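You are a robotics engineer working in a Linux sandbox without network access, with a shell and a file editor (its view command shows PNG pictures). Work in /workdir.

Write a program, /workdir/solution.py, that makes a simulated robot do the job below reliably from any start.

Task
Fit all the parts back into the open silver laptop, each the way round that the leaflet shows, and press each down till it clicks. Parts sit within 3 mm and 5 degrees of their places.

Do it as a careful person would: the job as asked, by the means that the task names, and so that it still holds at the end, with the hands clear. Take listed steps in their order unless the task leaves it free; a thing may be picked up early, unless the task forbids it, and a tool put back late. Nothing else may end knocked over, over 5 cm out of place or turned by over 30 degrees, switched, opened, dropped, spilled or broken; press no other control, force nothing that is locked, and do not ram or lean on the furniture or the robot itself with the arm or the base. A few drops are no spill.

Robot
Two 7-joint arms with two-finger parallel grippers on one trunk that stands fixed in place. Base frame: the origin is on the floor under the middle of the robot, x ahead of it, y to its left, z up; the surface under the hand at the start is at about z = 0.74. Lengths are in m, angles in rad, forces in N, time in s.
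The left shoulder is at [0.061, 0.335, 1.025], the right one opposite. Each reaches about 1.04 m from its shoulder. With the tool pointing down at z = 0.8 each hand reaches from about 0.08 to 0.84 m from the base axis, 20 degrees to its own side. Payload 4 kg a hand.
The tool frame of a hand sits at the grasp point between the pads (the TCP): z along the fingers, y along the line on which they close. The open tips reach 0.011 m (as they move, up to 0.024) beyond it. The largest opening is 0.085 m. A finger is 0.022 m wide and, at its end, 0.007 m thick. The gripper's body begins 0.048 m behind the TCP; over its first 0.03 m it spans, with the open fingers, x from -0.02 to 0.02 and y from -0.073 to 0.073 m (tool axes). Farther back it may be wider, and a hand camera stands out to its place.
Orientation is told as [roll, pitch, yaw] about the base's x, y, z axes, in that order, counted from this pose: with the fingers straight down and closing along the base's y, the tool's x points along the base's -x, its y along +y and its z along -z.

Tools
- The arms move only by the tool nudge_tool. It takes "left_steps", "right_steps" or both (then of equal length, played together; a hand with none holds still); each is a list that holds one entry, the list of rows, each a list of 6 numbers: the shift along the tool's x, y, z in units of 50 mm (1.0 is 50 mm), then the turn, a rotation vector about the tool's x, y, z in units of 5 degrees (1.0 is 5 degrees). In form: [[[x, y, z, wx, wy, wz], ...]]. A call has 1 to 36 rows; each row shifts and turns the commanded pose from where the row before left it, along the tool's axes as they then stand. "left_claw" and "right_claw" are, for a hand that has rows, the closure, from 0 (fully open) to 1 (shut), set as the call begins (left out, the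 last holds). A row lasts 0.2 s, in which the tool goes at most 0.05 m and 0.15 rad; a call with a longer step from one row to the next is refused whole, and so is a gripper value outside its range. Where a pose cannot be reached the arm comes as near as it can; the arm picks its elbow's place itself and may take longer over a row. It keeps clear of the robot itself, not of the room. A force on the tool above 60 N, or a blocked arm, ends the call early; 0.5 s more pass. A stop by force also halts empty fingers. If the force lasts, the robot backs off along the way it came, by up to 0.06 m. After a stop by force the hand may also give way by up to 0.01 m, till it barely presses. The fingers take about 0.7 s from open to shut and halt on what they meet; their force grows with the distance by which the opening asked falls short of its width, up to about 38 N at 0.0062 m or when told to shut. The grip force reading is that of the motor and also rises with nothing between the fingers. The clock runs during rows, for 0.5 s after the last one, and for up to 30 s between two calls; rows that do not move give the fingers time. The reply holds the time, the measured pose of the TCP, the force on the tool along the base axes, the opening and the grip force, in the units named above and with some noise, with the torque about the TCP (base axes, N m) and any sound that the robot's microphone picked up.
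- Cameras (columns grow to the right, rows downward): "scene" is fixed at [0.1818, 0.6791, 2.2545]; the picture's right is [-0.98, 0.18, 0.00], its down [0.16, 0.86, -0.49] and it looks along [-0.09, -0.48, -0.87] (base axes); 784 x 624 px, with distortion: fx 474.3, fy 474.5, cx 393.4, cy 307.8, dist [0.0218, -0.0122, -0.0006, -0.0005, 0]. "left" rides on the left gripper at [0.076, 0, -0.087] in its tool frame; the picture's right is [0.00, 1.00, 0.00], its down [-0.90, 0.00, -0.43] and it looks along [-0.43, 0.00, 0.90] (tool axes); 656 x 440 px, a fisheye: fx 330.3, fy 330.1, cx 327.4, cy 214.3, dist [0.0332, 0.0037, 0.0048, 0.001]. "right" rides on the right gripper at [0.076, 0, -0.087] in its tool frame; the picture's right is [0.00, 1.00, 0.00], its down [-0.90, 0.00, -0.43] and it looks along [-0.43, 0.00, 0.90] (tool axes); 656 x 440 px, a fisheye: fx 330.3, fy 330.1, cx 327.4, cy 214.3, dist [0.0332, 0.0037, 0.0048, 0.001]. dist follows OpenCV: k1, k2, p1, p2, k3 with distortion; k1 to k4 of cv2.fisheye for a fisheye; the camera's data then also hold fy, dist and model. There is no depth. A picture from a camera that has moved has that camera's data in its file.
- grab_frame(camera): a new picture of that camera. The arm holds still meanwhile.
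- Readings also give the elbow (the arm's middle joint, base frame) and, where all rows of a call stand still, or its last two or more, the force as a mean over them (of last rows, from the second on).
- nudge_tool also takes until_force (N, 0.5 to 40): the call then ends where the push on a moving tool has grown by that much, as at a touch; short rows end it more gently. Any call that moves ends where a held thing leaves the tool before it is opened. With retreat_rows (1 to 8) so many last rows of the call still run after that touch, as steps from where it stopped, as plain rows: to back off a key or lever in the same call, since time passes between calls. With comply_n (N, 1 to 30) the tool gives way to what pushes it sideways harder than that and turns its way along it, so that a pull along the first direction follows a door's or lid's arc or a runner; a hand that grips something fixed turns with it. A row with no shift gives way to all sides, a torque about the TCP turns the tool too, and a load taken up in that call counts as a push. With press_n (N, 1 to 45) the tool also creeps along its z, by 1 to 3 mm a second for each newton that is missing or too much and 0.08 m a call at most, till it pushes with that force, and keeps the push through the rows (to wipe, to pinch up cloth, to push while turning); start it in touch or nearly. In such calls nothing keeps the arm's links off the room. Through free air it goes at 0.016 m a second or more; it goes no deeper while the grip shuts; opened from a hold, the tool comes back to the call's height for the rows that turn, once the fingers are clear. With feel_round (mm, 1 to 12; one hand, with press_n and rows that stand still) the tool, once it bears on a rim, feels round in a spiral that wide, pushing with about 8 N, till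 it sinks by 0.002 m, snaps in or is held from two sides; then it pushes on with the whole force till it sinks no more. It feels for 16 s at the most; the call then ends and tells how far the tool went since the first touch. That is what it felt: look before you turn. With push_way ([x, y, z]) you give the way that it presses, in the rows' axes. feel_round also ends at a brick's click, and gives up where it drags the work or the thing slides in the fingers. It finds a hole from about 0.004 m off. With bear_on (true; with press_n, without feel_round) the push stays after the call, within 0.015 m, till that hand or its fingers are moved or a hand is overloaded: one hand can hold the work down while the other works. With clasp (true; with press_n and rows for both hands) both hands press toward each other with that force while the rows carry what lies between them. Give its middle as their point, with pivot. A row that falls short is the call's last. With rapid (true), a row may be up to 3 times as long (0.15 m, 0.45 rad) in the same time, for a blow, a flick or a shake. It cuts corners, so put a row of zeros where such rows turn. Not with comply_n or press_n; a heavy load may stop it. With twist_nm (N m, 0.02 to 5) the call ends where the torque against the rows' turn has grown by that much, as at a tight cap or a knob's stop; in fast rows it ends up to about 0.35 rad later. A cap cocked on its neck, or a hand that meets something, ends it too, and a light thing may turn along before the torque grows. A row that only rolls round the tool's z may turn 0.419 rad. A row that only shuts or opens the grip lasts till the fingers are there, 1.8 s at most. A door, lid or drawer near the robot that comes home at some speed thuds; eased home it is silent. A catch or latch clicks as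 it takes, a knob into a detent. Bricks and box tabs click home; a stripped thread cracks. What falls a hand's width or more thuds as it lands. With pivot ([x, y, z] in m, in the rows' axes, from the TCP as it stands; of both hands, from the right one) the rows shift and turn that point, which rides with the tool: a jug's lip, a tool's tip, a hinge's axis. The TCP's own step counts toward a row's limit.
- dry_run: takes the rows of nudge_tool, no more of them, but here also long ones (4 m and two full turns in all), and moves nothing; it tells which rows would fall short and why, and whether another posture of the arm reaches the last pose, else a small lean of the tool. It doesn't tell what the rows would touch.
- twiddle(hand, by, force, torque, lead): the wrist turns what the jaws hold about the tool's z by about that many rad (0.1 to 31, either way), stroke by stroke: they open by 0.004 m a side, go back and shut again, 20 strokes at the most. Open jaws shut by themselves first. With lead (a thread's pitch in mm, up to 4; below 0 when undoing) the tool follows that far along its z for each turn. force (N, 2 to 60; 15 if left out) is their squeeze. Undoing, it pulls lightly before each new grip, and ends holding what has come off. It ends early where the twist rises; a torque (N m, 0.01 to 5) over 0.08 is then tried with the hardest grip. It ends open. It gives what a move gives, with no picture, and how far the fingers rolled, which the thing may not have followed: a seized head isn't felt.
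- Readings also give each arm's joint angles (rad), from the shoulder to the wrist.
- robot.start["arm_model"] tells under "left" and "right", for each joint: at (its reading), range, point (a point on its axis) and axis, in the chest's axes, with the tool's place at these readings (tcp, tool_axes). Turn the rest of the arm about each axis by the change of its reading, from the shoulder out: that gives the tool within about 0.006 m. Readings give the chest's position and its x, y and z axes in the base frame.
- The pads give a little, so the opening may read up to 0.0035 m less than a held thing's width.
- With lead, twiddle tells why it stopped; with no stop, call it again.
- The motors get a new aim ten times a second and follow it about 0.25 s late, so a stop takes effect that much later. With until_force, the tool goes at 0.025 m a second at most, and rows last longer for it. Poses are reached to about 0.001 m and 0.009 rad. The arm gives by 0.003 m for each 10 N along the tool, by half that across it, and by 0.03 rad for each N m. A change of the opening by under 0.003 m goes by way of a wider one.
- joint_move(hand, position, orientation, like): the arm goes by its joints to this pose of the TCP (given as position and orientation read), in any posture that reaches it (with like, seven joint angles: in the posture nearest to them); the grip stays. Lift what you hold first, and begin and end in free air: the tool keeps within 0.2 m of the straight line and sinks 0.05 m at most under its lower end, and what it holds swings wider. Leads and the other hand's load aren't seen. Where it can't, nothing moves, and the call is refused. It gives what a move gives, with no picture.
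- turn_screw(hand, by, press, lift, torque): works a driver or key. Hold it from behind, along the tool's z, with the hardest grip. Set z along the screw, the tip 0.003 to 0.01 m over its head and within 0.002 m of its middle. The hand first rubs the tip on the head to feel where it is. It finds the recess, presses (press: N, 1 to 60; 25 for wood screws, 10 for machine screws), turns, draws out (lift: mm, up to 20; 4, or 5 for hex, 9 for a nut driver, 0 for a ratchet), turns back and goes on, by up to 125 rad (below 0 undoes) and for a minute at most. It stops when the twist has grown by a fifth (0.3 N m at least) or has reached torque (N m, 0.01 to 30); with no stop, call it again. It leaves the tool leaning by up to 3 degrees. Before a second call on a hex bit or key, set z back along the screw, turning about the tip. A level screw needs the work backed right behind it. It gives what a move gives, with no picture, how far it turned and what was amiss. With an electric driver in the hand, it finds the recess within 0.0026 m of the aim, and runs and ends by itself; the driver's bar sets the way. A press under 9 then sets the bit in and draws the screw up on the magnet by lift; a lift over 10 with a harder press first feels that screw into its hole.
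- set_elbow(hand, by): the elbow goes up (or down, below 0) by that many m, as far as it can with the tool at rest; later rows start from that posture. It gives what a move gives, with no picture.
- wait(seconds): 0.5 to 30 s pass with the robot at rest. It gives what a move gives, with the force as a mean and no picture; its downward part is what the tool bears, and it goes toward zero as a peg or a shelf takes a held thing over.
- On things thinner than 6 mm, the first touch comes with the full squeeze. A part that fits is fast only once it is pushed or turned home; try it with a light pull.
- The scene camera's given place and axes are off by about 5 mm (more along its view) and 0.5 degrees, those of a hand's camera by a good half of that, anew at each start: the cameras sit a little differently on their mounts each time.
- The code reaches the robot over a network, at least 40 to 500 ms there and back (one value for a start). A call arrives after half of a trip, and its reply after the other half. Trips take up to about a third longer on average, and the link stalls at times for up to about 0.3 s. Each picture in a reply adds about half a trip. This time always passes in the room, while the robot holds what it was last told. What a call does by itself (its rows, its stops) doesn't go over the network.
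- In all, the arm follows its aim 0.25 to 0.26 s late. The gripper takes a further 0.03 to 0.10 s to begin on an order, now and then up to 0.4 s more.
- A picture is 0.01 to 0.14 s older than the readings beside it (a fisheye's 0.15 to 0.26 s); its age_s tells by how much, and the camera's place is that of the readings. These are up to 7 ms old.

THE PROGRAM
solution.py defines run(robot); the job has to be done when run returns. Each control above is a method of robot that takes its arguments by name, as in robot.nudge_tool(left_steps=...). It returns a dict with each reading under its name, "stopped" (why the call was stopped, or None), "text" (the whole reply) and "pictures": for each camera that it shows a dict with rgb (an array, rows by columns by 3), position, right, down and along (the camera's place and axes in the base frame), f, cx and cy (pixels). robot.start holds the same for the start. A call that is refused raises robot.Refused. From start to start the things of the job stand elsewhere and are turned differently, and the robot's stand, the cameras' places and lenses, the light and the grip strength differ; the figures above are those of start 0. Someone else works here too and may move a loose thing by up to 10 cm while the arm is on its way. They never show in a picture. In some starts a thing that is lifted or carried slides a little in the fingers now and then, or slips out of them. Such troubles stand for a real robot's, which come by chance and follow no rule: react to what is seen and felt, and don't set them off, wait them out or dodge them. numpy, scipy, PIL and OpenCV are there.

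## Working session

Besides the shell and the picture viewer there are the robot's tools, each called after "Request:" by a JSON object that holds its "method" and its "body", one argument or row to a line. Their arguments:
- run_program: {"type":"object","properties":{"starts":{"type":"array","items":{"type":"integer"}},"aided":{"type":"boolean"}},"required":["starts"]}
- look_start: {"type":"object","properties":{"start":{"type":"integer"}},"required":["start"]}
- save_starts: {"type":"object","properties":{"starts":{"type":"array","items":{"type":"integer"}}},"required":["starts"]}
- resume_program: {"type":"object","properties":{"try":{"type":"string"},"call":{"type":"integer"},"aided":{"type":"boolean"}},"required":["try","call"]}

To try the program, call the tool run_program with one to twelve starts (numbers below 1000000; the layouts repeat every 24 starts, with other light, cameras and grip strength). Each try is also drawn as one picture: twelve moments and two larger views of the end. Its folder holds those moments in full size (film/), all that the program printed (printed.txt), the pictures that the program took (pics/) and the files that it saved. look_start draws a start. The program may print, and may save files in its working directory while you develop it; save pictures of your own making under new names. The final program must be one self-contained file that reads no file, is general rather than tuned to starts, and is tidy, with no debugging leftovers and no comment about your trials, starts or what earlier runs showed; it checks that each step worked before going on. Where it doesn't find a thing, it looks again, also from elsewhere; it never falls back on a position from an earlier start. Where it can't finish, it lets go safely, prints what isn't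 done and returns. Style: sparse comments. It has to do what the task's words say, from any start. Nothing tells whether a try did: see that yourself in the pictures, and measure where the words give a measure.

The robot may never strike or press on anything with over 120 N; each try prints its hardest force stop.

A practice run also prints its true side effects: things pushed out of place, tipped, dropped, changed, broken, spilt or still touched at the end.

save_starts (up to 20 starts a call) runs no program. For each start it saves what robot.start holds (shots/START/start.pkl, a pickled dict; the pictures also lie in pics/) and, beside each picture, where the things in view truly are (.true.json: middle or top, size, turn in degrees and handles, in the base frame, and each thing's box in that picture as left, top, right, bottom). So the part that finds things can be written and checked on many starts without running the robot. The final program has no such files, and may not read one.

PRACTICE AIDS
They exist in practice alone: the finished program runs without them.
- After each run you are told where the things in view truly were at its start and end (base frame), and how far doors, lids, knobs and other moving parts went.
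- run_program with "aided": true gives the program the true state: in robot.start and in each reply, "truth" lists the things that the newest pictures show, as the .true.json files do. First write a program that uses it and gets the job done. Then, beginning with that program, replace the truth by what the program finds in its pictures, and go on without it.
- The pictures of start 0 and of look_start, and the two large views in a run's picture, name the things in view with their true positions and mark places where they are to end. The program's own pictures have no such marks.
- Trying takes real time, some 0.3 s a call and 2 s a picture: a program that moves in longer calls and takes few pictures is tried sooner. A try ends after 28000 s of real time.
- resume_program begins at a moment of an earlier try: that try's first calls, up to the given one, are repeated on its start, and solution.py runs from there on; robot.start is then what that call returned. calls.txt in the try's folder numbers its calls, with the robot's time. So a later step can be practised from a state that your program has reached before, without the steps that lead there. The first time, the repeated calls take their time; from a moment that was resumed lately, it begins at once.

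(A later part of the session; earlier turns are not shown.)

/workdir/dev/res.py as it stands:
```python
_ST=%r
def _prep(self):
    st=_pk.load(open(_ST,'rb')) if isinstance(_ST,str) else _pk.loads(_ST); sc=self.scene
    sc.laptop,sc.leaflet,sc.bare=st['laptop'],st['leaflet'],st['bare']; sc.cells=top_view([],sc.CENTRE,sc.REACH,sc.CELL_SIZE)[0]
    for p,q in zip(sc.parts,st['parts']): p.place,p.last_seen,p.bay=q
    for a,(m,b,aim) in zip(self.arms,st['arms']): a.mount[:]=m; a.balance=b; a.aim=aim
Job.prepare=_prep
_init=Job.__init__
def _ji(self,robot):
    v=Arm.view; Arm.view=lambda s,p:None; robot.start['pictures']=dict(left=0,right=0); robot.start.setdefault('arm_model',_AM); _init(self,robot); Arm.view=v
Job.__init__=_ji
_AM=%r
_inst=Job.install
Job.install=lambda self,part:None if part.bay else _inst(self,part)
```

```bash
cd /workdir && cat dev/p5_scene.py dev/p6_plan.py
```

```text
# What lies where.

LEAFLET = np.array([(x, y, z) for y in (-0.21, 0.21) for x, z in ((0, 0), (0.195, 0), (0.15, 0.265), (0.195, 0.265))])
REST_HEIGHT = 0.014
LEVELS = [(0, MAT), (REST_HEIGHT, PINK), (0.013, None)]
GLIMPSED, SURE = 0.6, 0.65


class Part:
    def __init__(self, kind):
        self.kind, self.model = kind, kind.model
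        self.place = self.last_seen = self.bay = None
        self.failures = Counter()

    def turned_like(self, place, other):
        """Of the poses that look the same as place, the one that is turned most like other."""
        if other is None or self.kind.symmetry == 1:
            return place
        turn = wrap(yaw_of(other) - yaw_of(place))
        return place @ pose(yaw=turn - wrap(turn, np.pi) if self.kind.symmetry == 2 else turn)

    def seen_at(self, place):
        place = place if tilt_of(place) > 0.04 else levelled(place)
        self.place = self.last_seen = self.turned_like(place, self.last_seen)

    def offset(self, place, other):
        """How far, seen from above, the part's corners lie apart in the two poses."""
        return np.linalg.norm((apply(place, self.model.corners) - apply(other, self.model.corners))[:, :2], axis=1).max()


def footprint(model, place, margin=0.0):
    counts = ((model.high - model.low + 2 * margin) / 0.012).astype(int) + 2
    xs, ys = map(np.linspace, model.low - margin, model.high + margin, counts)
    return apply(place, [(x, y, 0) for x in xs for y in ys])


def covers(model, place, points, margin=0.0):
    local = apply(inv(place), points)[..., :2]
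    return ((local > model.low - margin) & (local < model.high + margin)).all(-1)


class Scene:
    CENTRE, REACH, CELL_SIZE = (0.6, 0, BENCH_Z), (0.42, 0.6), 0.005

    def __init__(self):
        self.parts = [Part(kind) for kind in LEAFLET_ORDER for _ in kind.bays]
        self.laptop = self.leaflet = self.cells = self.bare = None

    def seat(self, bay):
        return self.laptop @ pose(np.multiply(bay, MM))

    def open_bays(self, kind):
        return [bay for bay in kind.bays if all(part.bay != bay for part in self.parts)]

    def loose(self, but=None):
        return [part for part in self.parts if part is not but and not part.bay and part.place is not None]

    def lies_at(self, height, place):
        return (abs(place[2, 3] - BENCH_Z - height) < 0.0025 and tilt_of(place) < 0.01
                and not covers(LAPTOP, self.laptop, place[:3, 3]))

    def fit_laptop(self, views, guesses, slack=LYING):
        found = NOTHING
        for guess, spans in itertools.product(guesses, (NARROW, BROAD)):
            bodies = [apply(guess, part.model.corners + np.multiply(part.bay, MM)) for part in self.parts if part.bay]
            place, support = fit([clearest(views, LAPTOP, guess).without(bodies)], LAPTOP, guess, slack, spans=spans)
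            found = best_of([found, Sighting(support, place)])
        if found.merit > GLIMPSED:
            self.laptop = pose((*found.place[:2, 3], BENCH_Z), yaw_of(found.place))
        return found.merit > GLIMPSED

    def find_laptop(self, views):
        fitted = [Face(face.outline + part.bay[:2], face.z, face.colour, None)
                  for part in self.parts if part.bay for face in part.model.faces]
        guesses = match(views, Model(14, LAPTOP.faces + fitted, piece=50), self.CENTRE, (0.3, 0.4), 0.004,
                        np.radians(range(0, 360, 3)), MAT, count=3, shown=0.25)
        return self.fit_laptop(views, [guess for _, guess in guesses], ANYHOW)

    def find_leaflet(self, views):
        (score, place), = match(views, LEAFLET_EDGE, (0.78, 0, BENCH_Z), (0.22, 0.4), 0.004,
                                np.radians(np.arange(-36, 37, 1.5)), None, shown=0.5)
        if score > 0.6:
            self.leaflet = place
        return score > 0.6

    def find_part(self, part, views, centre=CENTRE, reach=REACH, levels=LEVELS, least=GLIMPSED):
        def vacant(place):
            return not any(covers(other.model, other.place, place[:3, 3]) for other in self.loose(part)
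                           if other.kind is part.kind)

        views = [view.without([apply(self.leaflet, LEAFLET)]) for view in views]
        twins = [self.seat(bay) for bay in part.kind.bays if bay not in self.open_bays(part.kind)]
        found = recognise(views, part.kind, centre, reach, levels, 1 if max(reach) < 0.05 else 4,
                          lambda place: vacant(place) and all(apart(place, twin) > 0.02 for twin in twins))
        if part.last_seen is not None and len(views) == 1:
            merit, place = sight(views[0], part.model, part.last_seen, LYING)
            found = best_of([found, Sighting(merit + 0.1 * (not part.failures), place)])
        if found.merit > least:
            part.seen_at(found.place)
        return found.merit > least

    def map_mat(self, views):
        """Note where the mat is bare, or will be once the parts and the laptop are off it."""
        self.cells, image, _ = top_view(views, self.CENTRE, self.REACH, self.CELL_SIZE)
        brightness = image.mean(-1, keepdims=True) + 1e-6
        self.bare = np.linalg.norm(image / brightness - MAT / np.mean(MAT), axis=-1) < 0.07
        self.bare &= brightness[..., 0] > 0.45 * np.mean(MAT)
        for model, place in [(LAPTOP, self.laptop), *((part.model, part.place) for part in self.loose())]:
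            if place[2, 3] < BENCH_Z + 0.004:
                self.bare |= covers(model, place, self.cells, 0.016)

    def room(self, part):
        """A function that gives the least distance of points from anything on the mat but this part."""
        free = self.bare & ~covers(LAPTOP, self.laptop, self.cells)
        for other in self.loose(part):
            free &= ~covers(other.model, other.place, self.cells)
        distance = cv2.distanceTransform(free.astype(np.uint8), cv2.DIST_L2, 5) * self.CELL_SIZE
        return lambda points: sample(distance, (points - self.cells[0, 0])[None, :, :2] / self.CELL_SIZE).min()

    def clearance(self, hand, balls):
        """How far balls given in the hand's frame stay off the leaflet and its prop."""
        if self.leaflet is None:
            return 1.0
        x, y, z = apply(inv(self.leaflet) @ hand, balls[:, :3]).T
        outside = np.max([0.5 * z - 0.866 * x, z - 0.265, x - 0.195], 0)
        beside = np.abs(y) - 0.21
        gaps = np.hypot(np.maximum(outside, 0), np.maximum(beside, 0)) + np.minimum(np.maximum(outside, beside), 0)
        return (gaps - balls[:, 3]).min()


# Planning. Costs are about one for every six degrees that the hand leans.

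# A way to hold a part; frame is the hand's pose in the part's frame.
Hold = namedtuple('Hold', 'cost arm grip frame')
# The next thing to do with a part: 'insert' it in bay, 'shift' it to place, or 'rake' till the hand is at place.
Move = namedtuple('Move', 'cost action hold place bay', defaults=[None])
CARRY_Z = BENCH_Z + 0.053
OFF_LEAFLET = 0.005
NEVER = np.inf


def cheapest(options, count=None):
    return sorted((option for option in options if option[0] < NEVER), key=lambda option: option[0])[:count]


def grip_frame(grip, pitch):
    """The hand leaning about its closing line, with the tips' lower corner at the grip's height."""
    corner = np.sign(pitch) * FINGER
    inset = corner * max(0, 1 - abs(pitch) / 45) if grip.width else 0
    return (pose(np.multiply((grip.x, grip.y, grip.tips), MM), np.radians(grip.turn))
            @ pose((inset, 0, 0), lean=(0, np.radians(pitch))) @ pose((-corner, 0, tip_depth(grip.width * MM))))


def wide(grip):
    return min(grip.width * MM + 0.012, WIDEST)


def hovering(hand, place):
    return shifted(hand, z=max(CARRY_Z - place[2, 3], 0.03))


class Planner:
    def __init__(self, scene, arms):
        self.scene, self.arms = scene, arms

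    def margin(self, arm, hand, balls=hand_balls(WIDEST)):
        return min(arm.ease(hand), self.scene.clearance(hand, balls) - OFF_LEAFLET)

    def route(self, arm, end, balls):
        """The most direct way that stays in reach and off the leaflet."""
        def tucked(hand, farthest, lift):
            distance, bearing, _ = arm.wrist(hand)
            lift += max(0, (balls[:, :3] @ hand[2, :3]).min() - balls[:, 2].min())
            twist = np.clip(arm.posture(hand)[2], 0.4, 2 * np.pi - 0.4)
            return arm.under_wrist(np.clip(distance, 0.4, farthest), bearing, hand[2, 3] + lift,
                                   bearing + arm.side * twist)

        def passable(hand):
            return arm.ease(hand) > min(0, arm.ease(start), arm.ease(end)) - 0.004 and (
                self.scene.clearance(hand, balls) > min(0.02, *(
                    0.8 * self.scene.clearance(stop, balls) + 0.05 * apart(stop, hand) - 0.001 for stop in (start, end))))

        start = arm.aim
        detours = [[]]
        for farthest, lift in ((0.68, 0.01), (0.56, 0.01), (0.66, 0.1), (0.5, 0.1)):
            ends = [tucked(hand, farthest, lift) for hand in (start, end)]
            detours += [ends[:1], ends[1:], ends]
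        for detour in detours:
            stops = [start, *detour, end]
            path = [hand for a, b in zip(stops, stops[1:]) for hand in arm.swing(a, b)]
            if all(passable(hand) for a, b in zip([start, *path], path) for hand in (blend(a, b, 0.5), b)):
                return path
        raise Mishap('no clear way for the hand')

    def reach(self, hold, model, place, spare=0.0):
        """Cost and pose of the hand for a part at place; far out the part may be canted a little."""
        arm = hold.arm
        if arm.ease(place @ hold.frame) < -0.04:
            return NEVER, None
        turn, balls = pose(yaw=yaw_of(hold.frame)), hand_balls(wide(hold.grip))
        best = NEVER, None
        for roll in (0, 1.5, -1.5, 3, -3, 4.5, -4.5, 6, -6, 9, -9, 12, -12):
            canted = turn @ pose(lean=(np.radians(roll), 0)) @ turn.T
            heights = apply(canted, model.corners[::2])[:, 2]
            cost = 0.3 * abs(roll) + 900 * np.ptp(heights)
            if np.ptp(heights) > 0.005 or cost >= best[0]:
                break
            hand = shifted(place @ canted @ hold.frame, z=-heights.min())
            above = hovering(hand, place)
            if min(arm.ease(hand), arm.ease(above)) < spare:
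                continue
            gap = min(self.scene.clearance(one, balls) for one in np.linspace(hand, above, 7))
            cost += 400 * max(0, 0.015 - gap) + 15 * max(0, abs((hand @ LENS)[1, 3]) - 0.42)
            cost += max(0, abs(arm.posture(hand)[2] - np.pi) - 2.2)
            if gap > OFF_LEAFLET and cost < best[0]:
                best = cost, hand
        return best

    def holds(self, part, arms, grips):
        raised = self.scene.lies_at(REST_HEIGHT, part.place)
        for arm, grip, flip, pitch in itertools.product(arms, grips, (0, 180), range(-20, 45, 4)):
            grip = grip._replace(turn=grip.turn + flip)
            cost = grip.cost + max(pitch / 6, -pitch / 4) + 1.5 * part.failures[arm, grip]
            yield Hold(cost + 4 * (grip.tips < 0 and not raised), arm, grip, grip_frame(grip, pitch))

    def effort(self, arm, hand):
        return 0.15 * abs(arm.posture(hand)[2] - arm.posture(arm.aim)[2]) + min(2 * angle_between(hand, arm.aim), 0.5)

    def seats(self, part):
        return [(bay, self.scene.seat(bay) @ pose(yaw=2 * np.pi * k / part.kind.symmetry))
                for bay in self.scene.open_bays(part.kind) for k in range(part.kind.symmetry)]

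    def next_move(self, part):
        """Straight into a bay if one hold serves at both ends, else by way of a better place on the mat."""
        picks, puts, direct = [], [], []
        for hold in self.holds(part, self.arms, part.kind.grips):
            pick, hand = self.reach(hold, part.model, levelled(part.place))
            pick += 0 if hand is None else self.effort(hold.arm, hand)
            put, bay, seat = min(((self.reach(hold, part.model, seat)[0], bay, seat) for bay, seat in self.seats(part)),
                                 key=lambda option: option[0])
            picks.append((hold.cost + pick, hold))
            puts.append((hold.cost + put, hold))
            direct.append(Move(hold.cost + pick + put, 'insert', hold, seat, bay))
        picks, puts, moves = cheapest(picks, 5), cheapest(puts, 4), cheapest(direct, 1)
        if not puts:
            raise Mishap('its bay is out of reach')
        puts = [put for put in puts if put[0] < puts[0][0] + 1.5]
        for cost, hold in picks:
            cost = cost - 0.7 * hold.cost + puts[0][0] + 3
            if all(cost < move.cost for move in moves):
                moves += [Move(cost, 'shift', hold, place) for place in self.stopover(part, hold, puts)]
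        if all(move.cost > puts[0][0] + 7 for move in moves):
            moves += [move._replace(cost=puts[0][0] + 7) for move in self.rakes(part)]
        if not moves:
            raise Mishap('it lies out of reach')
        return cheapest(moves)[0]

    def stopover(self, part, hold, puts):
        """A free place, if there is one, where this hold can leave the part for one of the holds in puts."""
        room, model = self.scene.room(part), part.model
        spots = [spot for spot in self.scene.cells[::6, ::6].reshape(-1, 3) if spot[0] > 0.3 and room(spot[None]) > 0.04]
        spots.sort(key=lambda spot: np.linalg.norm(spot - part.place[:3, 3]) - 3 * min(room(spot[None]), 0.09))
        for spot, turn in itertools.product(spots, sorted(range(-150, 181, 30), key=abs)):
            place = pose(spot, yaw_of(part.place) + np.radians(turn))
            if (hold.arm.ease(place @ hold.frame) > 0.004 and room(footprint(model, place)) > 0.028
                    and self.reach(hold, model, place, 0.004)[0] < 0.7
                    and any(self.reach(put, model, place, 0.005)[0] < 0.7 for _, put in puts)):
                return [place]
        return []

    def rakes(self, part):
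        """The best way, if any, to draw a part nearer with the finger tips set down behind it."""
        room, model, moves = self.scene.room(part), part.model, []
        holds = [hold for hold in self.holds(part, self.arms, part.kind.grips) if tilt_of(hold.frame) < 0.5]
        for arm, turn in itertools.product(self.arms, range(0, 360, 90)):
            side = pose(yaw=np.radians(turn))
            x, y, _ = apply(side.T, model.corners).T
            middle = apply(side, (x.min() - 0.021, y.mean(), 0)) / MM
            grip = Grip(*middle[:2], turn, np.clip(0.7 * np.ptp(y) / MM - 12, 1, 70), 3.5, 0)
            frames = [grip_frame(grip, pitch) for pitch in range(4, 56, 4)]
            behind = apply(part.place @ side, [(x.min() - 0.02, y.mean() + k * grip.width * MM, 0) for k in (-0.5, 0.5)])

            def first_hold(place):
                options = (Hold(tilt_of(frame) * 10, arm, grip, frame) for frame in frames)
                return next((hold for hold in options if self.reach(hold, model, place)[0] < 0.7), None)

            start = first_hold(part.place)
            if start is None or room(behind) < 0.01 or part.place[2, 3] > BENCH_Z + 0.004:
                continue
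            for length, veer in itertools.product((0.04, 0.07, 0.1, 0.13, 0.16), (0, 0.35, -0.35)):
                way = (part.place @ side)[:3, :3] @ (length * np.cos(veer), length * np.sin(veer), 0)
                end = shifted(part.place, *way)
                pushed = end @ side @ pose((0.01, 0, 0)) @ side.T
                finish = first_hold(pushed)
                swept = np.vstack([footprint(model, shifted(part.place, *way * k)) for k in (0.25, 0.5, 0.75, 1)])
                if finish and room(swept) > 0.008 and room(footprint(model, end)) > 0.018:
                    after = min((hold.cost + self.reach(hold, model, end)[0] for hold in holds), default=NEVER)
                    moves.append(Move(start.cost + 20 * length + 3 * abs(veer) + after, 'rake', start,
                                      pushed @ finish.frame))
        return cheapest(moves, 1)

    def press_pose(self, part, arm, seat, spot):
        """Pose of the hand with its shut tips on a spot of the part."""
        grips = [Grip(*spot[:2], turn, 0, spot[2], 0) for turn in (0, 45, 90, 135)]
        hands = [(hold.cost, seat @ hold.frame) for hold in self.holds(part, [arm], grips)]
        options = cheapest((cost + 6 * self.effort(arm, hand), hand) for cost, hand in hands
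                           if all(self.margin(arm, one, hand_balls(0)) > 0 for one in (hand, hovering(hand, seat))))
        if not options:
            raise Mishap('it cannot be reached to press it')
        return options[0][1]

    def vantage(self, arm, point, height):
        """A pose from which the camera sees the point well, or None."""
        options = []
        for yaw, pitch in itertools.product(np.radians(range(0, 360, 20)), np.radians((0, 12, 24, 36))):
            hand = pose(yaw=yaw, lean=(0, pitch))
            sight_line = apply(hand, (0.3, 0, -1))
            hand[:3, 3] = point + height * sight_line / sight_line[2] - (hand @ LENS)[:3, 3]
            for back in (0, 0.05, 0.1, 0.15):
                distance, bearing, _ = arm.wrist(hand)
                near = arm.under_wrist(distance - back, bearing, hand[2, 3], yaw, (0, pitch))
                if self.margin(arm, near) > 0.004:
                    options.append((4 * pitch + 30 * back + 3 * self.effort(arm, near), near))
        return next((hand for _, hand in cheapest(options)), None)
```

```bash
cd /workdir && cat dev/p7_job.py
```

```text
# The job.

SURVEYS = [[(0.62, 0.28), (0.38, 0.3)], [(0.68, 0.44), (0.66, 0.12), (0.36, 0.1)]]
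SQUEEZE = 0.006
AT_LIMIT = -0.005


class Job:
    def __init__(self, robot):
        readings = dict(robot.start)
        self.arms = [Arm(robot, name, readings) for name in ('left', 'right')]
        self.views = [arm.view(robot.start['pictures'][arm.name]) for arm in self.arms]
        self.scene = Scene()
        self.planner = Planner(self.scene, self.arms)
        self.part = self.hold = None

    def balls(self, arm, opening=None):
        balls = hand_balls(round(opening or arm.read('opening'), 3))
        if self.hold is None or self.hold.arm is not arm:
            return balls
        return np.vstack([balls, np.c_[apply(inv(self.hold.frame), self.part.model.corners), np.zeros(8)]])

    def go(self, arm, end, opening=None):
        # The readings slowly correct what is known of the commanded pose.
        arm.aim = blend(arm.aim, arm.hand, 0.3)
        arm.follow(self.planner.route(arm, end, self.balls(arm, opening)) + [end] * 2, opening)
        if np.linalg.norm((arm.hand - end)[:3, 3]) > 0.012 or angle_between(arm.hand, end) > 0.05:
            arm.aim = arm.hand
            raise Mishap('the arm fell short of its aim')

    def park(self, arm):
        aside = pose((0.38, 0.44 * arm.side, 0.98), 1.5 * arm.side)
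        if apart(arm.aim, aside) > 0.02:
            self.go(arm, aside)

    def travel(self, arm, end, opening=None):
        self.park(next(other for other in self.arms if other is not arm))
        self.go(arm, end, opening)

    def look(self, arm):
        """A view with the part in the hand masked out."""
        view = arm.look()
        return view.without([apply(view.hand @ inv(self.hold.frame), self.part.model.corners)] if self.hold else [])

    def survey(self, stations):
        views = []
        for arm in self.arms:
            for x, y in stations:
                hand = pose((x, y * arm.side, 1.04))
                self.go(arm, hand @ pose(yaw=arm.wrist(hand)[1] + 0.4 * arm.side), 0.07)
                views.append(arm.look())
            self.park(arm)
        return views

    def prepare(self):
        scene = self.scene
        for arm, view in zip(self.arms, self.views):
            arm.balance = white_balance(view)
            view.image *= arm.balance
        for stations in SURVEYS:
            self.views += self.survey(stations)
            if scene.find_laptop(self.views) and scene.find_leaflet(self.views):
                break
        else:
            raise Mishap('the laptop and its leaflet were not found')
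        for arm in reversed(self.arms):
            self.calibrate(arm)
        scene.leaflet = fit(self.views, SHEET, scene.leaflet, LYING)[0]
        beside = [view.without([apply(scene.laptop, LAPTOP.corners[::2])]) for view in self.views]
        for part in scene.parts:
            scene.find_part(part, beside, levels=LEVELS[:2])
        scene.map_mat(self.views)

    def circle(self, arm):
        """Views of the laptop from three sides."""
        distance, bearing, _ = arm.wrist(self.scene.laptop)
        views = []
        for twist in (0.8, 2.7, 4.6):
            hand = arm.under_wrist(np.clip(distance, 0.45, 0.65), bearing, 0.86, bearing + arm.side * twist)
            self.travel(arm, hand @ pose((0.03, 0, 0)), WIDEST)
            views.append(arm.look())
        return views

    def calibrate(self, arm):
        """Find how the camera sits on its mount."""
        for _ in range(3):
            views = self.circle(arm)
            self.scene.find_laptop(views[-1:]) or self.scene.find_laptop(views)
            place, _ = fit(views, LAPTOP, self.scene.laptop, LYING, arm.mount, BROAD)
            if all(fit([view], LAPTOP, place, [0.01] * 6, spans=[2.5])[1] > GLIMPSED for view in views):
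                self.scene.laptop = place
                return
            arm.mount[:] = 0
        raise Mishap('the laptop was not seen clearly')

    def inspect(self):
        """Look the laptop over; a part that is not seen in its bay counts as not fitted."""
        scene = self.scene
        views = self.circle(min(self.arms, key=lambda arm: arm.wrist(scene.laptop)[0]))
        if not (scene.fit_laptop(views, [scene.laptop]) or scene.find_laptop(views)):
            raise Mishap('the laptop was not seen clearly for the last check')
        scene.fit_laptop(views, [scene.laptop])
        for part in scene.parts:
            seat = scene.seat(part.bay)
            found = best_of(sight(view, part.model, seat, LYING) for view in views)
            if found is not NOTHING and (found.merit < 0.45 or apart(found.place, seat) > 3 * MM):
                part.bay = part.place = None

    def search(self, part):
        """Look round where the part was last seen, then all over the bench."""
        if part.last_seen is not None:
            point = np.r_[part.last_seen[:2, 3], BENCH_Z]
            near, far = sorted(self.arms, key=lambda arm: arm.wrist(part.last_seen)[0] + apart(arm.aim, part.last_seen))
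            for arm, height in ((near, 0.24), (far, 0.2)):
                hand = self.planner.vantage(arm, point, height)
                if hand is not None:
                    self.travel(arm, hand, WIDEST)
                    if self.scene.find_part(part, [arm.look()], point, (0.28, 0.28)):
                        return
        for stations in SURVEYS:
            views = self.survey(stations)
            self.scene.find_laptop(views)
            if self.scene.find_part(part, views):
                return
        raise Mishap('it was not found')

    def approach(self, part):
        """Hover over the part until a close look agrees with the plan; gives the move and the hand's pose."""
        for _ in range(4):
            if part.place is None:
                self.search(part)
            planned, move = part.place, self.planner.next_move(part)
            arm = move.hold.arm
            hand = self.planner.reach(move.hold, part.model, planned)[1]
            self.travel(arm, hovering(hand, planned), wide(move.hold.grip))
            view, part.place = arm.look(), None
            if not self.scene.find_part(part, [view], planned[:3, 3], (0.02, 0.02), least=SURE):
                part.failures[arm, move.hold.grip] += 0.4
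                self.scene.find_part(part, [view], planned[:3, 3], (0.13, 0.13), least=SURE)
            elif part.offset(planned, part.place) < 0.012 and abs((planned - part.place)[2, 3]) < 0.008:
                if not any(self.scene.lies_at(height, part.place) for height in (0, REST_HEIGHT)):
                    self.triangulate(part, arm, view)
                hand = self.planner.reach(move.hold, part.model, part.place, AT_LIMIT)[1]
                if hand is not None:
                    return move, hand
        part.place = part.last_seen = None
        raise Mishap('it was not seen clearly')

    def triangulate(self, part, arm, view):
        """Find the height and tilt of a part that lies on other things, with a view from each side."""
        views, home = [view], arm.aim
        for side in (0.06, -0.06):
            hand = shifted(home, *side * home[:2, 1])
            if self.planner.margin(arm, hand) > 0:
                self.go(arm, hand)
                views.append(arm.look())
        self.go(arm, home)
        place, support = fit(views, part.model, part.place, ANYHOW)
        if support > GLIMPSED:
            part.seen_at(place)

    def sink(self, arm, hand, leeway):
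        """Lower the open fingers to their pose; they may be held up by leeway at most."""
        near = shifted(hand, z=0.014)
        start = shifted(hand, z=max(arm.aim[2, 3] - hand[2, 3] - 0.015, 0.014))
        path = arm.line(start, 0.005) + between(start, near, 0.005) + between(near, shifted(hand, z=0.001), 0.0025)
        touched = arm.play(path, until_force=5)
        for _ in range(4):
            miss = (hand - arm.hand)[:3, 3]
            if touched or (abs(miss[2]) < 0.7 * MM and np.hypot(*miss[:2]) < 1.6 * MM):
                break
            touched = arm.play([shifted(arm.aim, *0.7 * miss)], until_force=5)
        if arm.hand[2, 3] - hand[2, 3] > max(leeway, 1.5 * MM):
            raise Mishap('the fingers met something on the way down')

    def grasp(self, part, hold, hand):
        arm, grip = hold.arm, hold.grip
        doubt = 0 if sum(part.failures.values()) < 2 else 3
        cant = abs(hand[:3, 1] @ part.place[:3, 2]) * grip.width
        hand = shifted(hand, z=-np.clip(grip.tips - 1.5, 0, cant / 2) * MM)
        self.sink(arm, hand, part.model.top - (grip.tips + 2.5 - doubt) * MM)
        frame = inv(part.place) @ arm.hand
        slide = (frame - hold.frame)[:3, 3]
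        arm.follow([arm.aim] * 2, grip.width * MM - SQUEEZE)
        self.hold = hold._replace(frame=shifted(hold.frame, *slide - hold.frame[:3, 1] * (slide @ hold.frame[:3, 1])))
        if abs(arm.read('opening') - grip.width * MM) > (1.5 + doubt) * MM:
            self.release(0.012)
            raise Mishap('the fingers did not close on it as they should')

    def release(self, play=0.005):
        arm = self.hold.arm
        self.part.place = self.part.last_seen = levelled(arm.hand @ inv(self.hold.frame))
        self.hold = None
        arm.follow([arm.aim] * 2 + arm.line(shifted(arm.aim, z=0.025), 0.009), arm.read('opening') + play)

    def rise(self, arm):
        lowest = (apply(arm.aim, self.balls(arm)[:, :3])[:, 2] - self.balls(arm)[:, 3]).min()
        if lowest < CARRY_Z - 0.012:
            arm.follow(arm.line(shifted(arm.aim, z=CARRY_Z - 0.003 - lowest)))

    def rake(self, part, move, hand):
        arm = move.hold.arm
        self.sink(arm, hand, 0.002)
        end = shifted(move.place, z=(arm.aim - hand)[2, 3])
        stopped = arm.play(arm.line(end, 0.005), until_force=12)
        part.place = part.last_seen = shifted(part.place, *0.9 * (arm.hand - hand)[:2, 3])
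        self.rise(arm)
        if stopped:
            raise Mishap('it would not slide')

    def carry(self, place):
        hand = self.planner.reach(self.hold, self.part.model, place, AT_LIMIT)[1]
        if hand is None:
            raise Mishap('its place cannot be reached with this hold')
        self.rise(self.hold.arm)
        self.travel(self.hold.arm, hovering(hand, place))
        return hand

    def set_down(self, place):
        arm, hand = self.hold.arm, self.carry(place)
        near = shifted(hand, z=0.008)
        arm.play(arm.line(near, 0.005) + between(near, shifted(hand, z=-0.004), 0.0015), until_force=3)
        if arm.hand[2, 3] - hand[2, 3] > 0.007:
            self.scene.bare &= ~covers(self.part.model, place, self.scene.cells)
            raise Mishap('something lies where it was to be set down')
        self.release(0.01)

    def check_hold(self, view):
        """See how the part sits in the fingers, for it may have slid."""
        hold, model = self.hold, self.part.model
        axes = pose(np.multiply((hold.grip.x, hold.grip.y, hold.grip.tips), MM), yaw_of(hold.frame))
        order = [1, 0, 2, 4, 3, 5] if hold.grip.turn % 180 else slice(None)
        expected = view.hand @ inv(hold.frame)
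        place, support = fit([view], model, expected, GRIPPED[order])
        found = Sighting(support - 0.15 * max(0, apart(place, expected) / MM - 1), place)
        for sag, pitch in itertools.product((1, 3.5), (0, 0.15, -0.15)) if found.merit < 0.7 else ():
            guess = expected @ axes @ pose((0, 0, -sag * MM), lean=(0, pitch)) @ inv(axes)
            place, support = fit([view], model, guess, SLID[order])
            found = best_of([found, Sighting(support - 0.25, place)])
        if found.merit < 0.45:
            raise Mishap('it sits askew in the fingers')
        change = inv(expected) @ found.place
        if np.ptp(apply(change, model.corners[::2])[:, 2]) < 2 * MM:
            change = levelled(change @ pose((0, 0, model.height))) @ pose((0, 0, -model.height))
        self.hold = hold._replace(frame=inv(change) @ hold.frame)

    def follow_laptop(self, arm):
        point = self.scene.laptop[:3, 3]
        for height in (0.2, 0.3):
            hand = self.planner.vantage(arm, point, height)
            if hand is not None:
                self.travel(arm, hand)
                if self.scene.find_laptop([self.look(arm)]):
                    return
        raise Mishap('the laptop is no longer seen')

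    def insert(self, part, move):
        scene, arm = self.scene, move.hold.arm
        way_round = pose(yaw=yaw_of(move.place) - yaw_of(scene.laptop))
        for _ in range(4):
            planned = scene.seat(move.bay) @ way_round
            self.carry(planned)
            view = arm.look()
            self.check_hold(view)
            view = view.without([apply(view.hand @ inv(self.hold.frame), part.model.corners)])
            if scene.fit_laptop([view], [scene.laptop]):
                seat = scene.seat(move.bay) @ way_round
                hand = self.planner.reach(self.hold, part.model, seat, AT_LIMIT)[1]
                if hand is not None and apart(hand, arm.aim) < 0.02 and angle_between(hand, arm.aim) < 0.1:
                    break
            elif not scene.find_laptop([view]):
                self.follow_laptop(arm)
        else:
            raise Mishap('its bay was not seen clearly')
        clicks = arm.clicks
        self.lower(part, hand)
        self.release()
        part.place = part.last_seen = seat
        if arm.clicks == clicks and not self.press(part, arm, seat):
            raise Mishap('it did not click')
        part.bay = move.bay

    def lower(self, part, hand):
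        """Bring the part down between the corner guides; the joints stick, so this may take a few goes."""
        arm, held = self.hold.arm, inv(self.hold.frame)
        clicks, near = arm.clicks, shifted(hand, z=0.011)
        path = arm.line(shifted(hand, z=0.022), 0.005) + between(shifted(hand, z=0.022), near, 0.004)
        for attempt in range(8):
            touched = arm.play(path + between(path[-1], shifted(path[-1], z=hand[2, 3] - path[-1][2, 3] - 0.006), 0.0011),
                               until_force=3)
            if not self.holding():
                raise Mishap('it slipped out of the fingers')
            now = arm.hand
            if arm.clicks > clicks or not touched:
                return
            if now[2, 3] - hand[2, 3] < 1.5 * MM:
                if tilt_of(hand @ held) < 0.02:
                    arm.touch(0.005, 7)
                return
            if part.offset(now @ held, hand @ held) < (0.55 + 0.05 * attempt + 3 * part.model.radius) * MM:
                return
            lifted = shifted(arm.aim, z=0.003)
            turn = pose(yaw=0.6 * wrap(yaw_of(hand) - yaw_of(now)) if part.model.radius > 0.05 else 0)
            aimed = shifted(lifted, *0.6 * (hand - now)[:2, 3])
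            aimed[:3, :3] = (turn @ aimed)[:3, :3]
            path = [lifted, aimed]

    def holding(self):
        return self.hold.arm.read('opening') > self.hold.grip.width * MM - SQUEEZE + 1.2 * MM

    def press(self, part, arm, seat):
        clicks = arm.clicks
        for spot in part.kind.spots:
            hand = self.planner.press_pose(part, arm, seat, spot)
            if angle_between(hand, arm.aim) > 0.3:
                self.rise(arm)
            self.go(arm, shifted(hand, z=0.016), 0.001)
            near = shifted(hand, z=0.007)
            arm.play(arm.line(near, 0.005) + between(near, shifted(hand, z=-0.009), 0.0013), until_force=7)
            if arm.clicks == clicks:
                arm.touch(0.012, 16)
            arm.follow(arm.line(shifted(arm.aim, z=0.032)))
            if arm.clicks > clicks:
                return True
        return False

    def is_fast(self, part):
        """Try a gripped part that lies in a bay with a light pull."""
        arm = self.hold.arm
        for bay, seat in self.planner.seats(part):
            if part.offset(part.turned_like(part.place, seat), seat) < 2.5 * MM:
                start = arm.hand
                if arm.touch(-0.006, 4.5) and self.holding() and arm.hand[2, 3] - start[2, 3] < 2.5 * MM:
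                    part.bay = bay
                break
        return part.bay is not None

    def advance(self, part):
        move, hand = self.approach(part)
        try:
            if move.action == 'rake':
                self.rake(part, move, hand)
                return
            self.grasp(part, move.hold, hand)
            if self.is_fast(part):
                self.release()
            elif move.action == 'shift':
                self.set_down(move.place)
            else:
                self.insert(part, move)
            self.rise(move.hold.arm)
        except Mishap:
            part.failures[move.hold.arm, move.hold.grip] += 1
            raise

    def let_go(self):
        """Leave the hands empty and raised, with a held part laid on the mat if that can be done."""
        part = self.part
        if self.hold and self.holding():
            with contextlib.suppress(Mishap):
                for place in self.planner.stopover(part, self.hold, [(0, self.hold)]):
                    self.set_down(place)
        if self.hold and self.holding():
            self.hold.arm.touch(self.hold.arm.aim[2, 3] - BENCH_Z, 3, 0.003)
        with contextlib.suppress(Mishap):
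            if self.hold:
                self.release(0.012)
                part.place = None
        for arm in self.arms:
            with contextlib.suppress(Mishap):
                self.rise(arm)

    def install(self, part):
        self.part = part
        for attempt in range(14):
            if attempt % 4 == 3:
                part.place = None
            try:
                self.advance(part)
            except Mishap as mishap:
                print(f'{part.kind.name}: {mishap}')
                self.let_go()
            if part.bay:
                return
        raise Mishap(f'the {part.kind.name} could not be fitted')

    def missing(self):
        return [part for part in self.scene.parts if not part.bay]

    def work(self):
        self.prepare()
        for _ in range(2):
            for part in self.missing():
                self.install(part)
            self.inspect()
            if not self.missing():
                return


def run(robot):
    job = Job(robot)
    try:
        job.work()
    except (Mishap, robot.Refused) as mishap:
        print(f'Stopping: {mishap}')
    with contextlib.suppress(Mishap, robot.Refused):
        job.let_go()
        for arm in job.arms:
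            job.park(arm)
    missing = [part.kind.name for part in job.missing()]
    print(f'Not fitted: {", ".join(missing)}' if missing else 'All parts have clicked home.')
```

```bash
cd /workdir && cat dev/rec.py && cat mk.sh lg.sh rs.sh && ls runs | tail -30 && ls dev
```

```text
import pickle as _pk, time as _tm
class Rec:
    def __init__(s,robot):
        s._r=robot; s.start=robot.start; s.Refused=robot.Refused; s.n=0; s.f=open('log.txt','w'); s.truth=None; s.t=0
    def __getattr__(s,name):
        fn=getattr(s._r,name)
        def call(**kw):
            s.n+=1
            try: r=fn(**kw)
            except s.Refused as e:
                s.f.write(f'#{s.n} {name} REFUSED {e}\n'); raise
            if r.get('truth'): s.truth=r['truth']
            s.t=r.get('time',s.t)
            if name=='grab_frame': s.f.write(f'#{s.n} grab {kw["camera"]}\n')
            elif name=='dry_run': s.f.write(f'#{s.n} dry {r["text"][:200]}\n')
            else:
                h='left' if 'left_steps' in kw or kw.get('hand')=='left' else 'right'
                rows=kw.get(h+'_steps',[[]])[0]
                o={k.replace(h+'_',''):(round(v,3) if isinstance(v,float) else v) for k,v in kw.items() if 'steps' not in k}
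                ex={k:v for k,v in r.items() if not k.startswith(('left_','right_','chest','text','time','truth','pictures','left joints','right joints')) and v}
                s.f.write(f'#{s.n} t={r["time"]} {h[0]} n={len(rows)} d={np.round(np.sum(rows,0)[:3]*50,1).tolist() if rows else ""} {o or ""} p={np.round(np.array(r[h+"_position"])*1e3,1).tolist()} o={r[h+"_orientation"]} F={r.get(h+"_mean force",r[h+"_ft_force"])} w={r[h+"_opening"]} g={r[h+"_grip_force"]} j={np.round(r[h+"_joint angles"],1).tolist()} {ex or ""}\n'.replace('the force on the tool changed by as much as was asked; the commanded pose now lies on the row\'s line, as far along as the tool got','touch'))
            s.f.flush()
            return r
        return call
    def log(s,*a): s.f.write('  '+' '.join(str(x) for x in a)+'\n'); s.f.flush()
def show(T): return '('+' '.join('%g'%(round(v,1)+0) for v in np.r_[T[:3,3]*1e3,np.degrees(lean_of(T)) if tilt_of(T)>.002 else [],np.degrees(yaw_of(T))])+')'
_view=Arm.view
def _newview(self,picture):
    v=_view(self,picture); _F.clear(); self.robot.f.write(f'#{self.robot.n} creep {show(inv(self.hand)@taken_from(picture))}\n'); n=self.robot.n or (998+(self.name=='right'))*10; v.n=n; v.truth=self.robot.truth
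    cv2.imwrite(f'v{n:03d}.jpg',picture['rgb'][...,::-1],[cv2.IMWRITE_JPEG_QUALITY,97,cv2.IMWRITE_JPEG_SAMPLING_FACTOR,cv2.IMWRITE_JPEG_SAMPLING_FACTOR_444])
    with open('views.pkl','ab') as f: _pk.dump(dict(n=n,arm=self.name,hand=v.hand,opening=self.read('opening'),mount=self.mount.copy(),balance=self.balance.copy(),truth=v.truth,pic={k:picture[k] for k in('f','fy','cx','cy','dist')}),f)
    return v
Arm.view=_newview
_R=[None]
def _log(*a): _R[0].log(*a)
def _wrap(owner,name,after):
    fn=owner[name] if isinstance(owner,dict) else getattr(owner,name)
    def w(*a,**k):
        try: r=fn(*a,**k)
        except Mishap as e:
            if not hasattr(e,'told'): e.told=1; _log('!!',name,e)
            raise
        try: s=after(r,*a,**k)
        except Exception as e: s=repr(e)
        if s: _log(name,s)
        return r
    if isinstance(owner,dict): owner[name]=w
    else: setattr(owner,name,w)
_NAMES=dict(zip([k.name for k in LEAFLET_ORDER],['blower fan','copper heat pipe','laptop ram board','yellow clock cell','wifi module','charging board','blue port board','slim disk','laptop speaker','flat battery']))
def _true(name,near=None):
    L=[t for t in _R[0].truth or [] if t['name']==_NAMES.get(name,name)]
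    if near is not None: L=sorted(L,key=lambda t:np.linalg.norm(t['centre']-near[:3,3]))[:1]
    return ' '.join('T(%.0f %.0f %.0f %g t%s)'%(t['centre'][0]*1e3,t['centre'][1]*1e3,t['foot_top_z'][0]*1e3,t['yaw'],t.get('tilt')) for t in L)
_S=[]; _F=[]
_wrap(globals(),'sight',lambda r,*a,**k:_S.append(r))
_wrap(globals(),'fit',lambda r,*a,**k:_F.append(r[1]))
_wrap(globals(),'recognise',lambda r,v,kind,c,reach,*a,**k:f'{kind.name} r={reach[0]} {r.merit:.2f} {r.place is not None and show(r.place)} {_true(kind.name,r.place)}')
_wrap(Scene,'fit_laptop',lambda r,s,v,g,*a:f'{max(_F[-2*len(g):]):.2f} {r and show(s.laptop)}')
_wrap(Job,'calibrate',lambda r,j,a:f'{a.name} {np.round(a.mount*1e3,1).tolist()} {np.round(_F[-3:],2)} {show(j.scene.laptop)}')
_wrap(Job,'prepare',lambda r,j:f'leaflet {show(j.scene.leaflet)}'+str(cv2.imwrite('bare.png',j.scene.bare*np.uint8(255)))*0)
_wrap(Planner,'next_move',lambda m,p,part:f'== {part.kind.name} {m.action} {m.hold.arm.name} cost {m.cost:.1f} w={m.hold.grip.width} frame {show(m.hold.frame)} to {show(m.place)}')
_wrap(Job,'grasp',lambda r,j,*a:f'w={j.hold.arm.read("opening")} {show(j.hold.frame)}')
_wrap(Job,'check_hold',lambda r,j,v:f'{_F[0]:.2f} {max(_F):.2f} {show(j.hold.frame)} -> {show(v.hand@inv(j.hold.frame))} {_true(j.part.kind.name,v.hand)}')
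_wrap(Job,'lower',lambda r,j,part,hand:f'clicks {j.hold.arm.clicks} {show(j.hold.frame@inv(hand)@j.hold.arm.hand@inv(j.hold.frame))}')
_wrap(Job,'triangulate',lambda r,j,p,*a:f'{_F[-1]:.2f} {show(p.place)}')
_wrap(Job,'press',lambda r,*a:str(r))
def _saved(r,j,part):
    _pk.dump(dict(n=_R[0].n,laptop=j.scene.laptop,leaflet=j.scene.leaflet,bare=j.scene.bare,parts=[(p.place,p.last_seen,p.bay) for p in j.scene.parts],arms=[(a.mount,a.balance,a.aim) for a in j.arms]),open(f'state{_R[0].n}.pkl','wb'))
    return f'{part.kind.name} done at call {_R[0].n} t={_R[0].t}'
_wrap(Job,'install',_saved)
_wrap(Job,'inspect',lambda r,j:' '.join('%.2f/%.1f'%(b.merit,apart(b.place,p.last_seen)*1e3 if b.merit else 0) for k,p in enumerate(j.scene.parts) for b in [best_of(_S[-33:][3*k:3*k+3])]))
for _n in('advance','set_down','search','rake','let_go'): _wrap(Job,_n,lambda r,*a:None)
_run=run
def run(robot):
    _R[0]=Rec(robot); _run(_R[0])
cd /workdir; cat dev/p[0-9]_*.py dev/rec.py "$@" > solution.py; python3 -c "import solution"
# lg.sh RUN START [from to]: without range only the notes
f=/workdir/runs/$(printf %03d $1)_start$2/log.txt
if [ -z "$3" ]; then grep -v "^#" $f; else awk -v a=$3 -v b=$4 '/^#/{n=substr($1,2)+0} n>=a&&n<=b' $f; fi | sed -E "s/, 'stopped in row[^']*': .*//; s/\{'until_force': ([0-9.]+)\}/uf\1/; s/\{'stopped': .stopped in row ([0-9]+) \([a-z ]*\)/STOP\1/; s/, /,/g; s/ j=\[[^]]*\]/${J:+&}/; s/t=[0-9.]+ //; s/recognise /see /; s/next_move //; s/; the commanded pose.*//" | cut -c1-${W:-170}
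# rs.sh RUN CALL : build a solution that goes on from a saved state
cd /workdir; python3 - $1 $2 <<'P'
import sys,glob,pickle,json,numpy as np
d=glob.glob('runs/%03d_*'%int(sys.argv[1]))[0]
am=json.loads(json.dumps(pickle.load(open('shots/0/start.pkl','rb'))['arm_model'],default=lambda a:np.asarray(a).tolist()))
open('dev/res_.py','w').write(open('dev/res.py').read()%(open(f'{d}/state{sys.argv[2]}.pkl','rb').read(),am))
P
shift; shift; sh mk.sh dev/res_.py "$@"
003_start20
004_start20
005_start7
006_start7
007_start8
008_start2
009_start2
010_start2
011_start0
011_start19
011_start6
012_start0
012_start21
012_start22
012_start6
013_start0
013_start21
013_start22
013_start6
014_start12
014_start15
014_start17
014_start20
014_start23
014_start5
avg.py
ba.py
base0.py
cal20.pkl
cal7.pkl
cam.py
e1.py
e2.py
e3.py
e4.py
e5.py
ed.py
flip.py
hand.py
lap_sweep.npz
lapcams.pkl
lib.py
mounts.pkl
ov.py
p0_head.py
p1_shapes.py
p2_models.py
p3_vision.py
p4_arm.py
p5_scene.py
p6_plan.py
p7_job.py
plansim.py
pv.py
rec.py
refine.py
res.py
res_.py
st.py
t1.py
t2.py
t3.py
t4.py
t5.py
t6.py
t7.py
x1.py
```

```bash
cd /workdir && sh mk.sh
```

```text
(no output)
```

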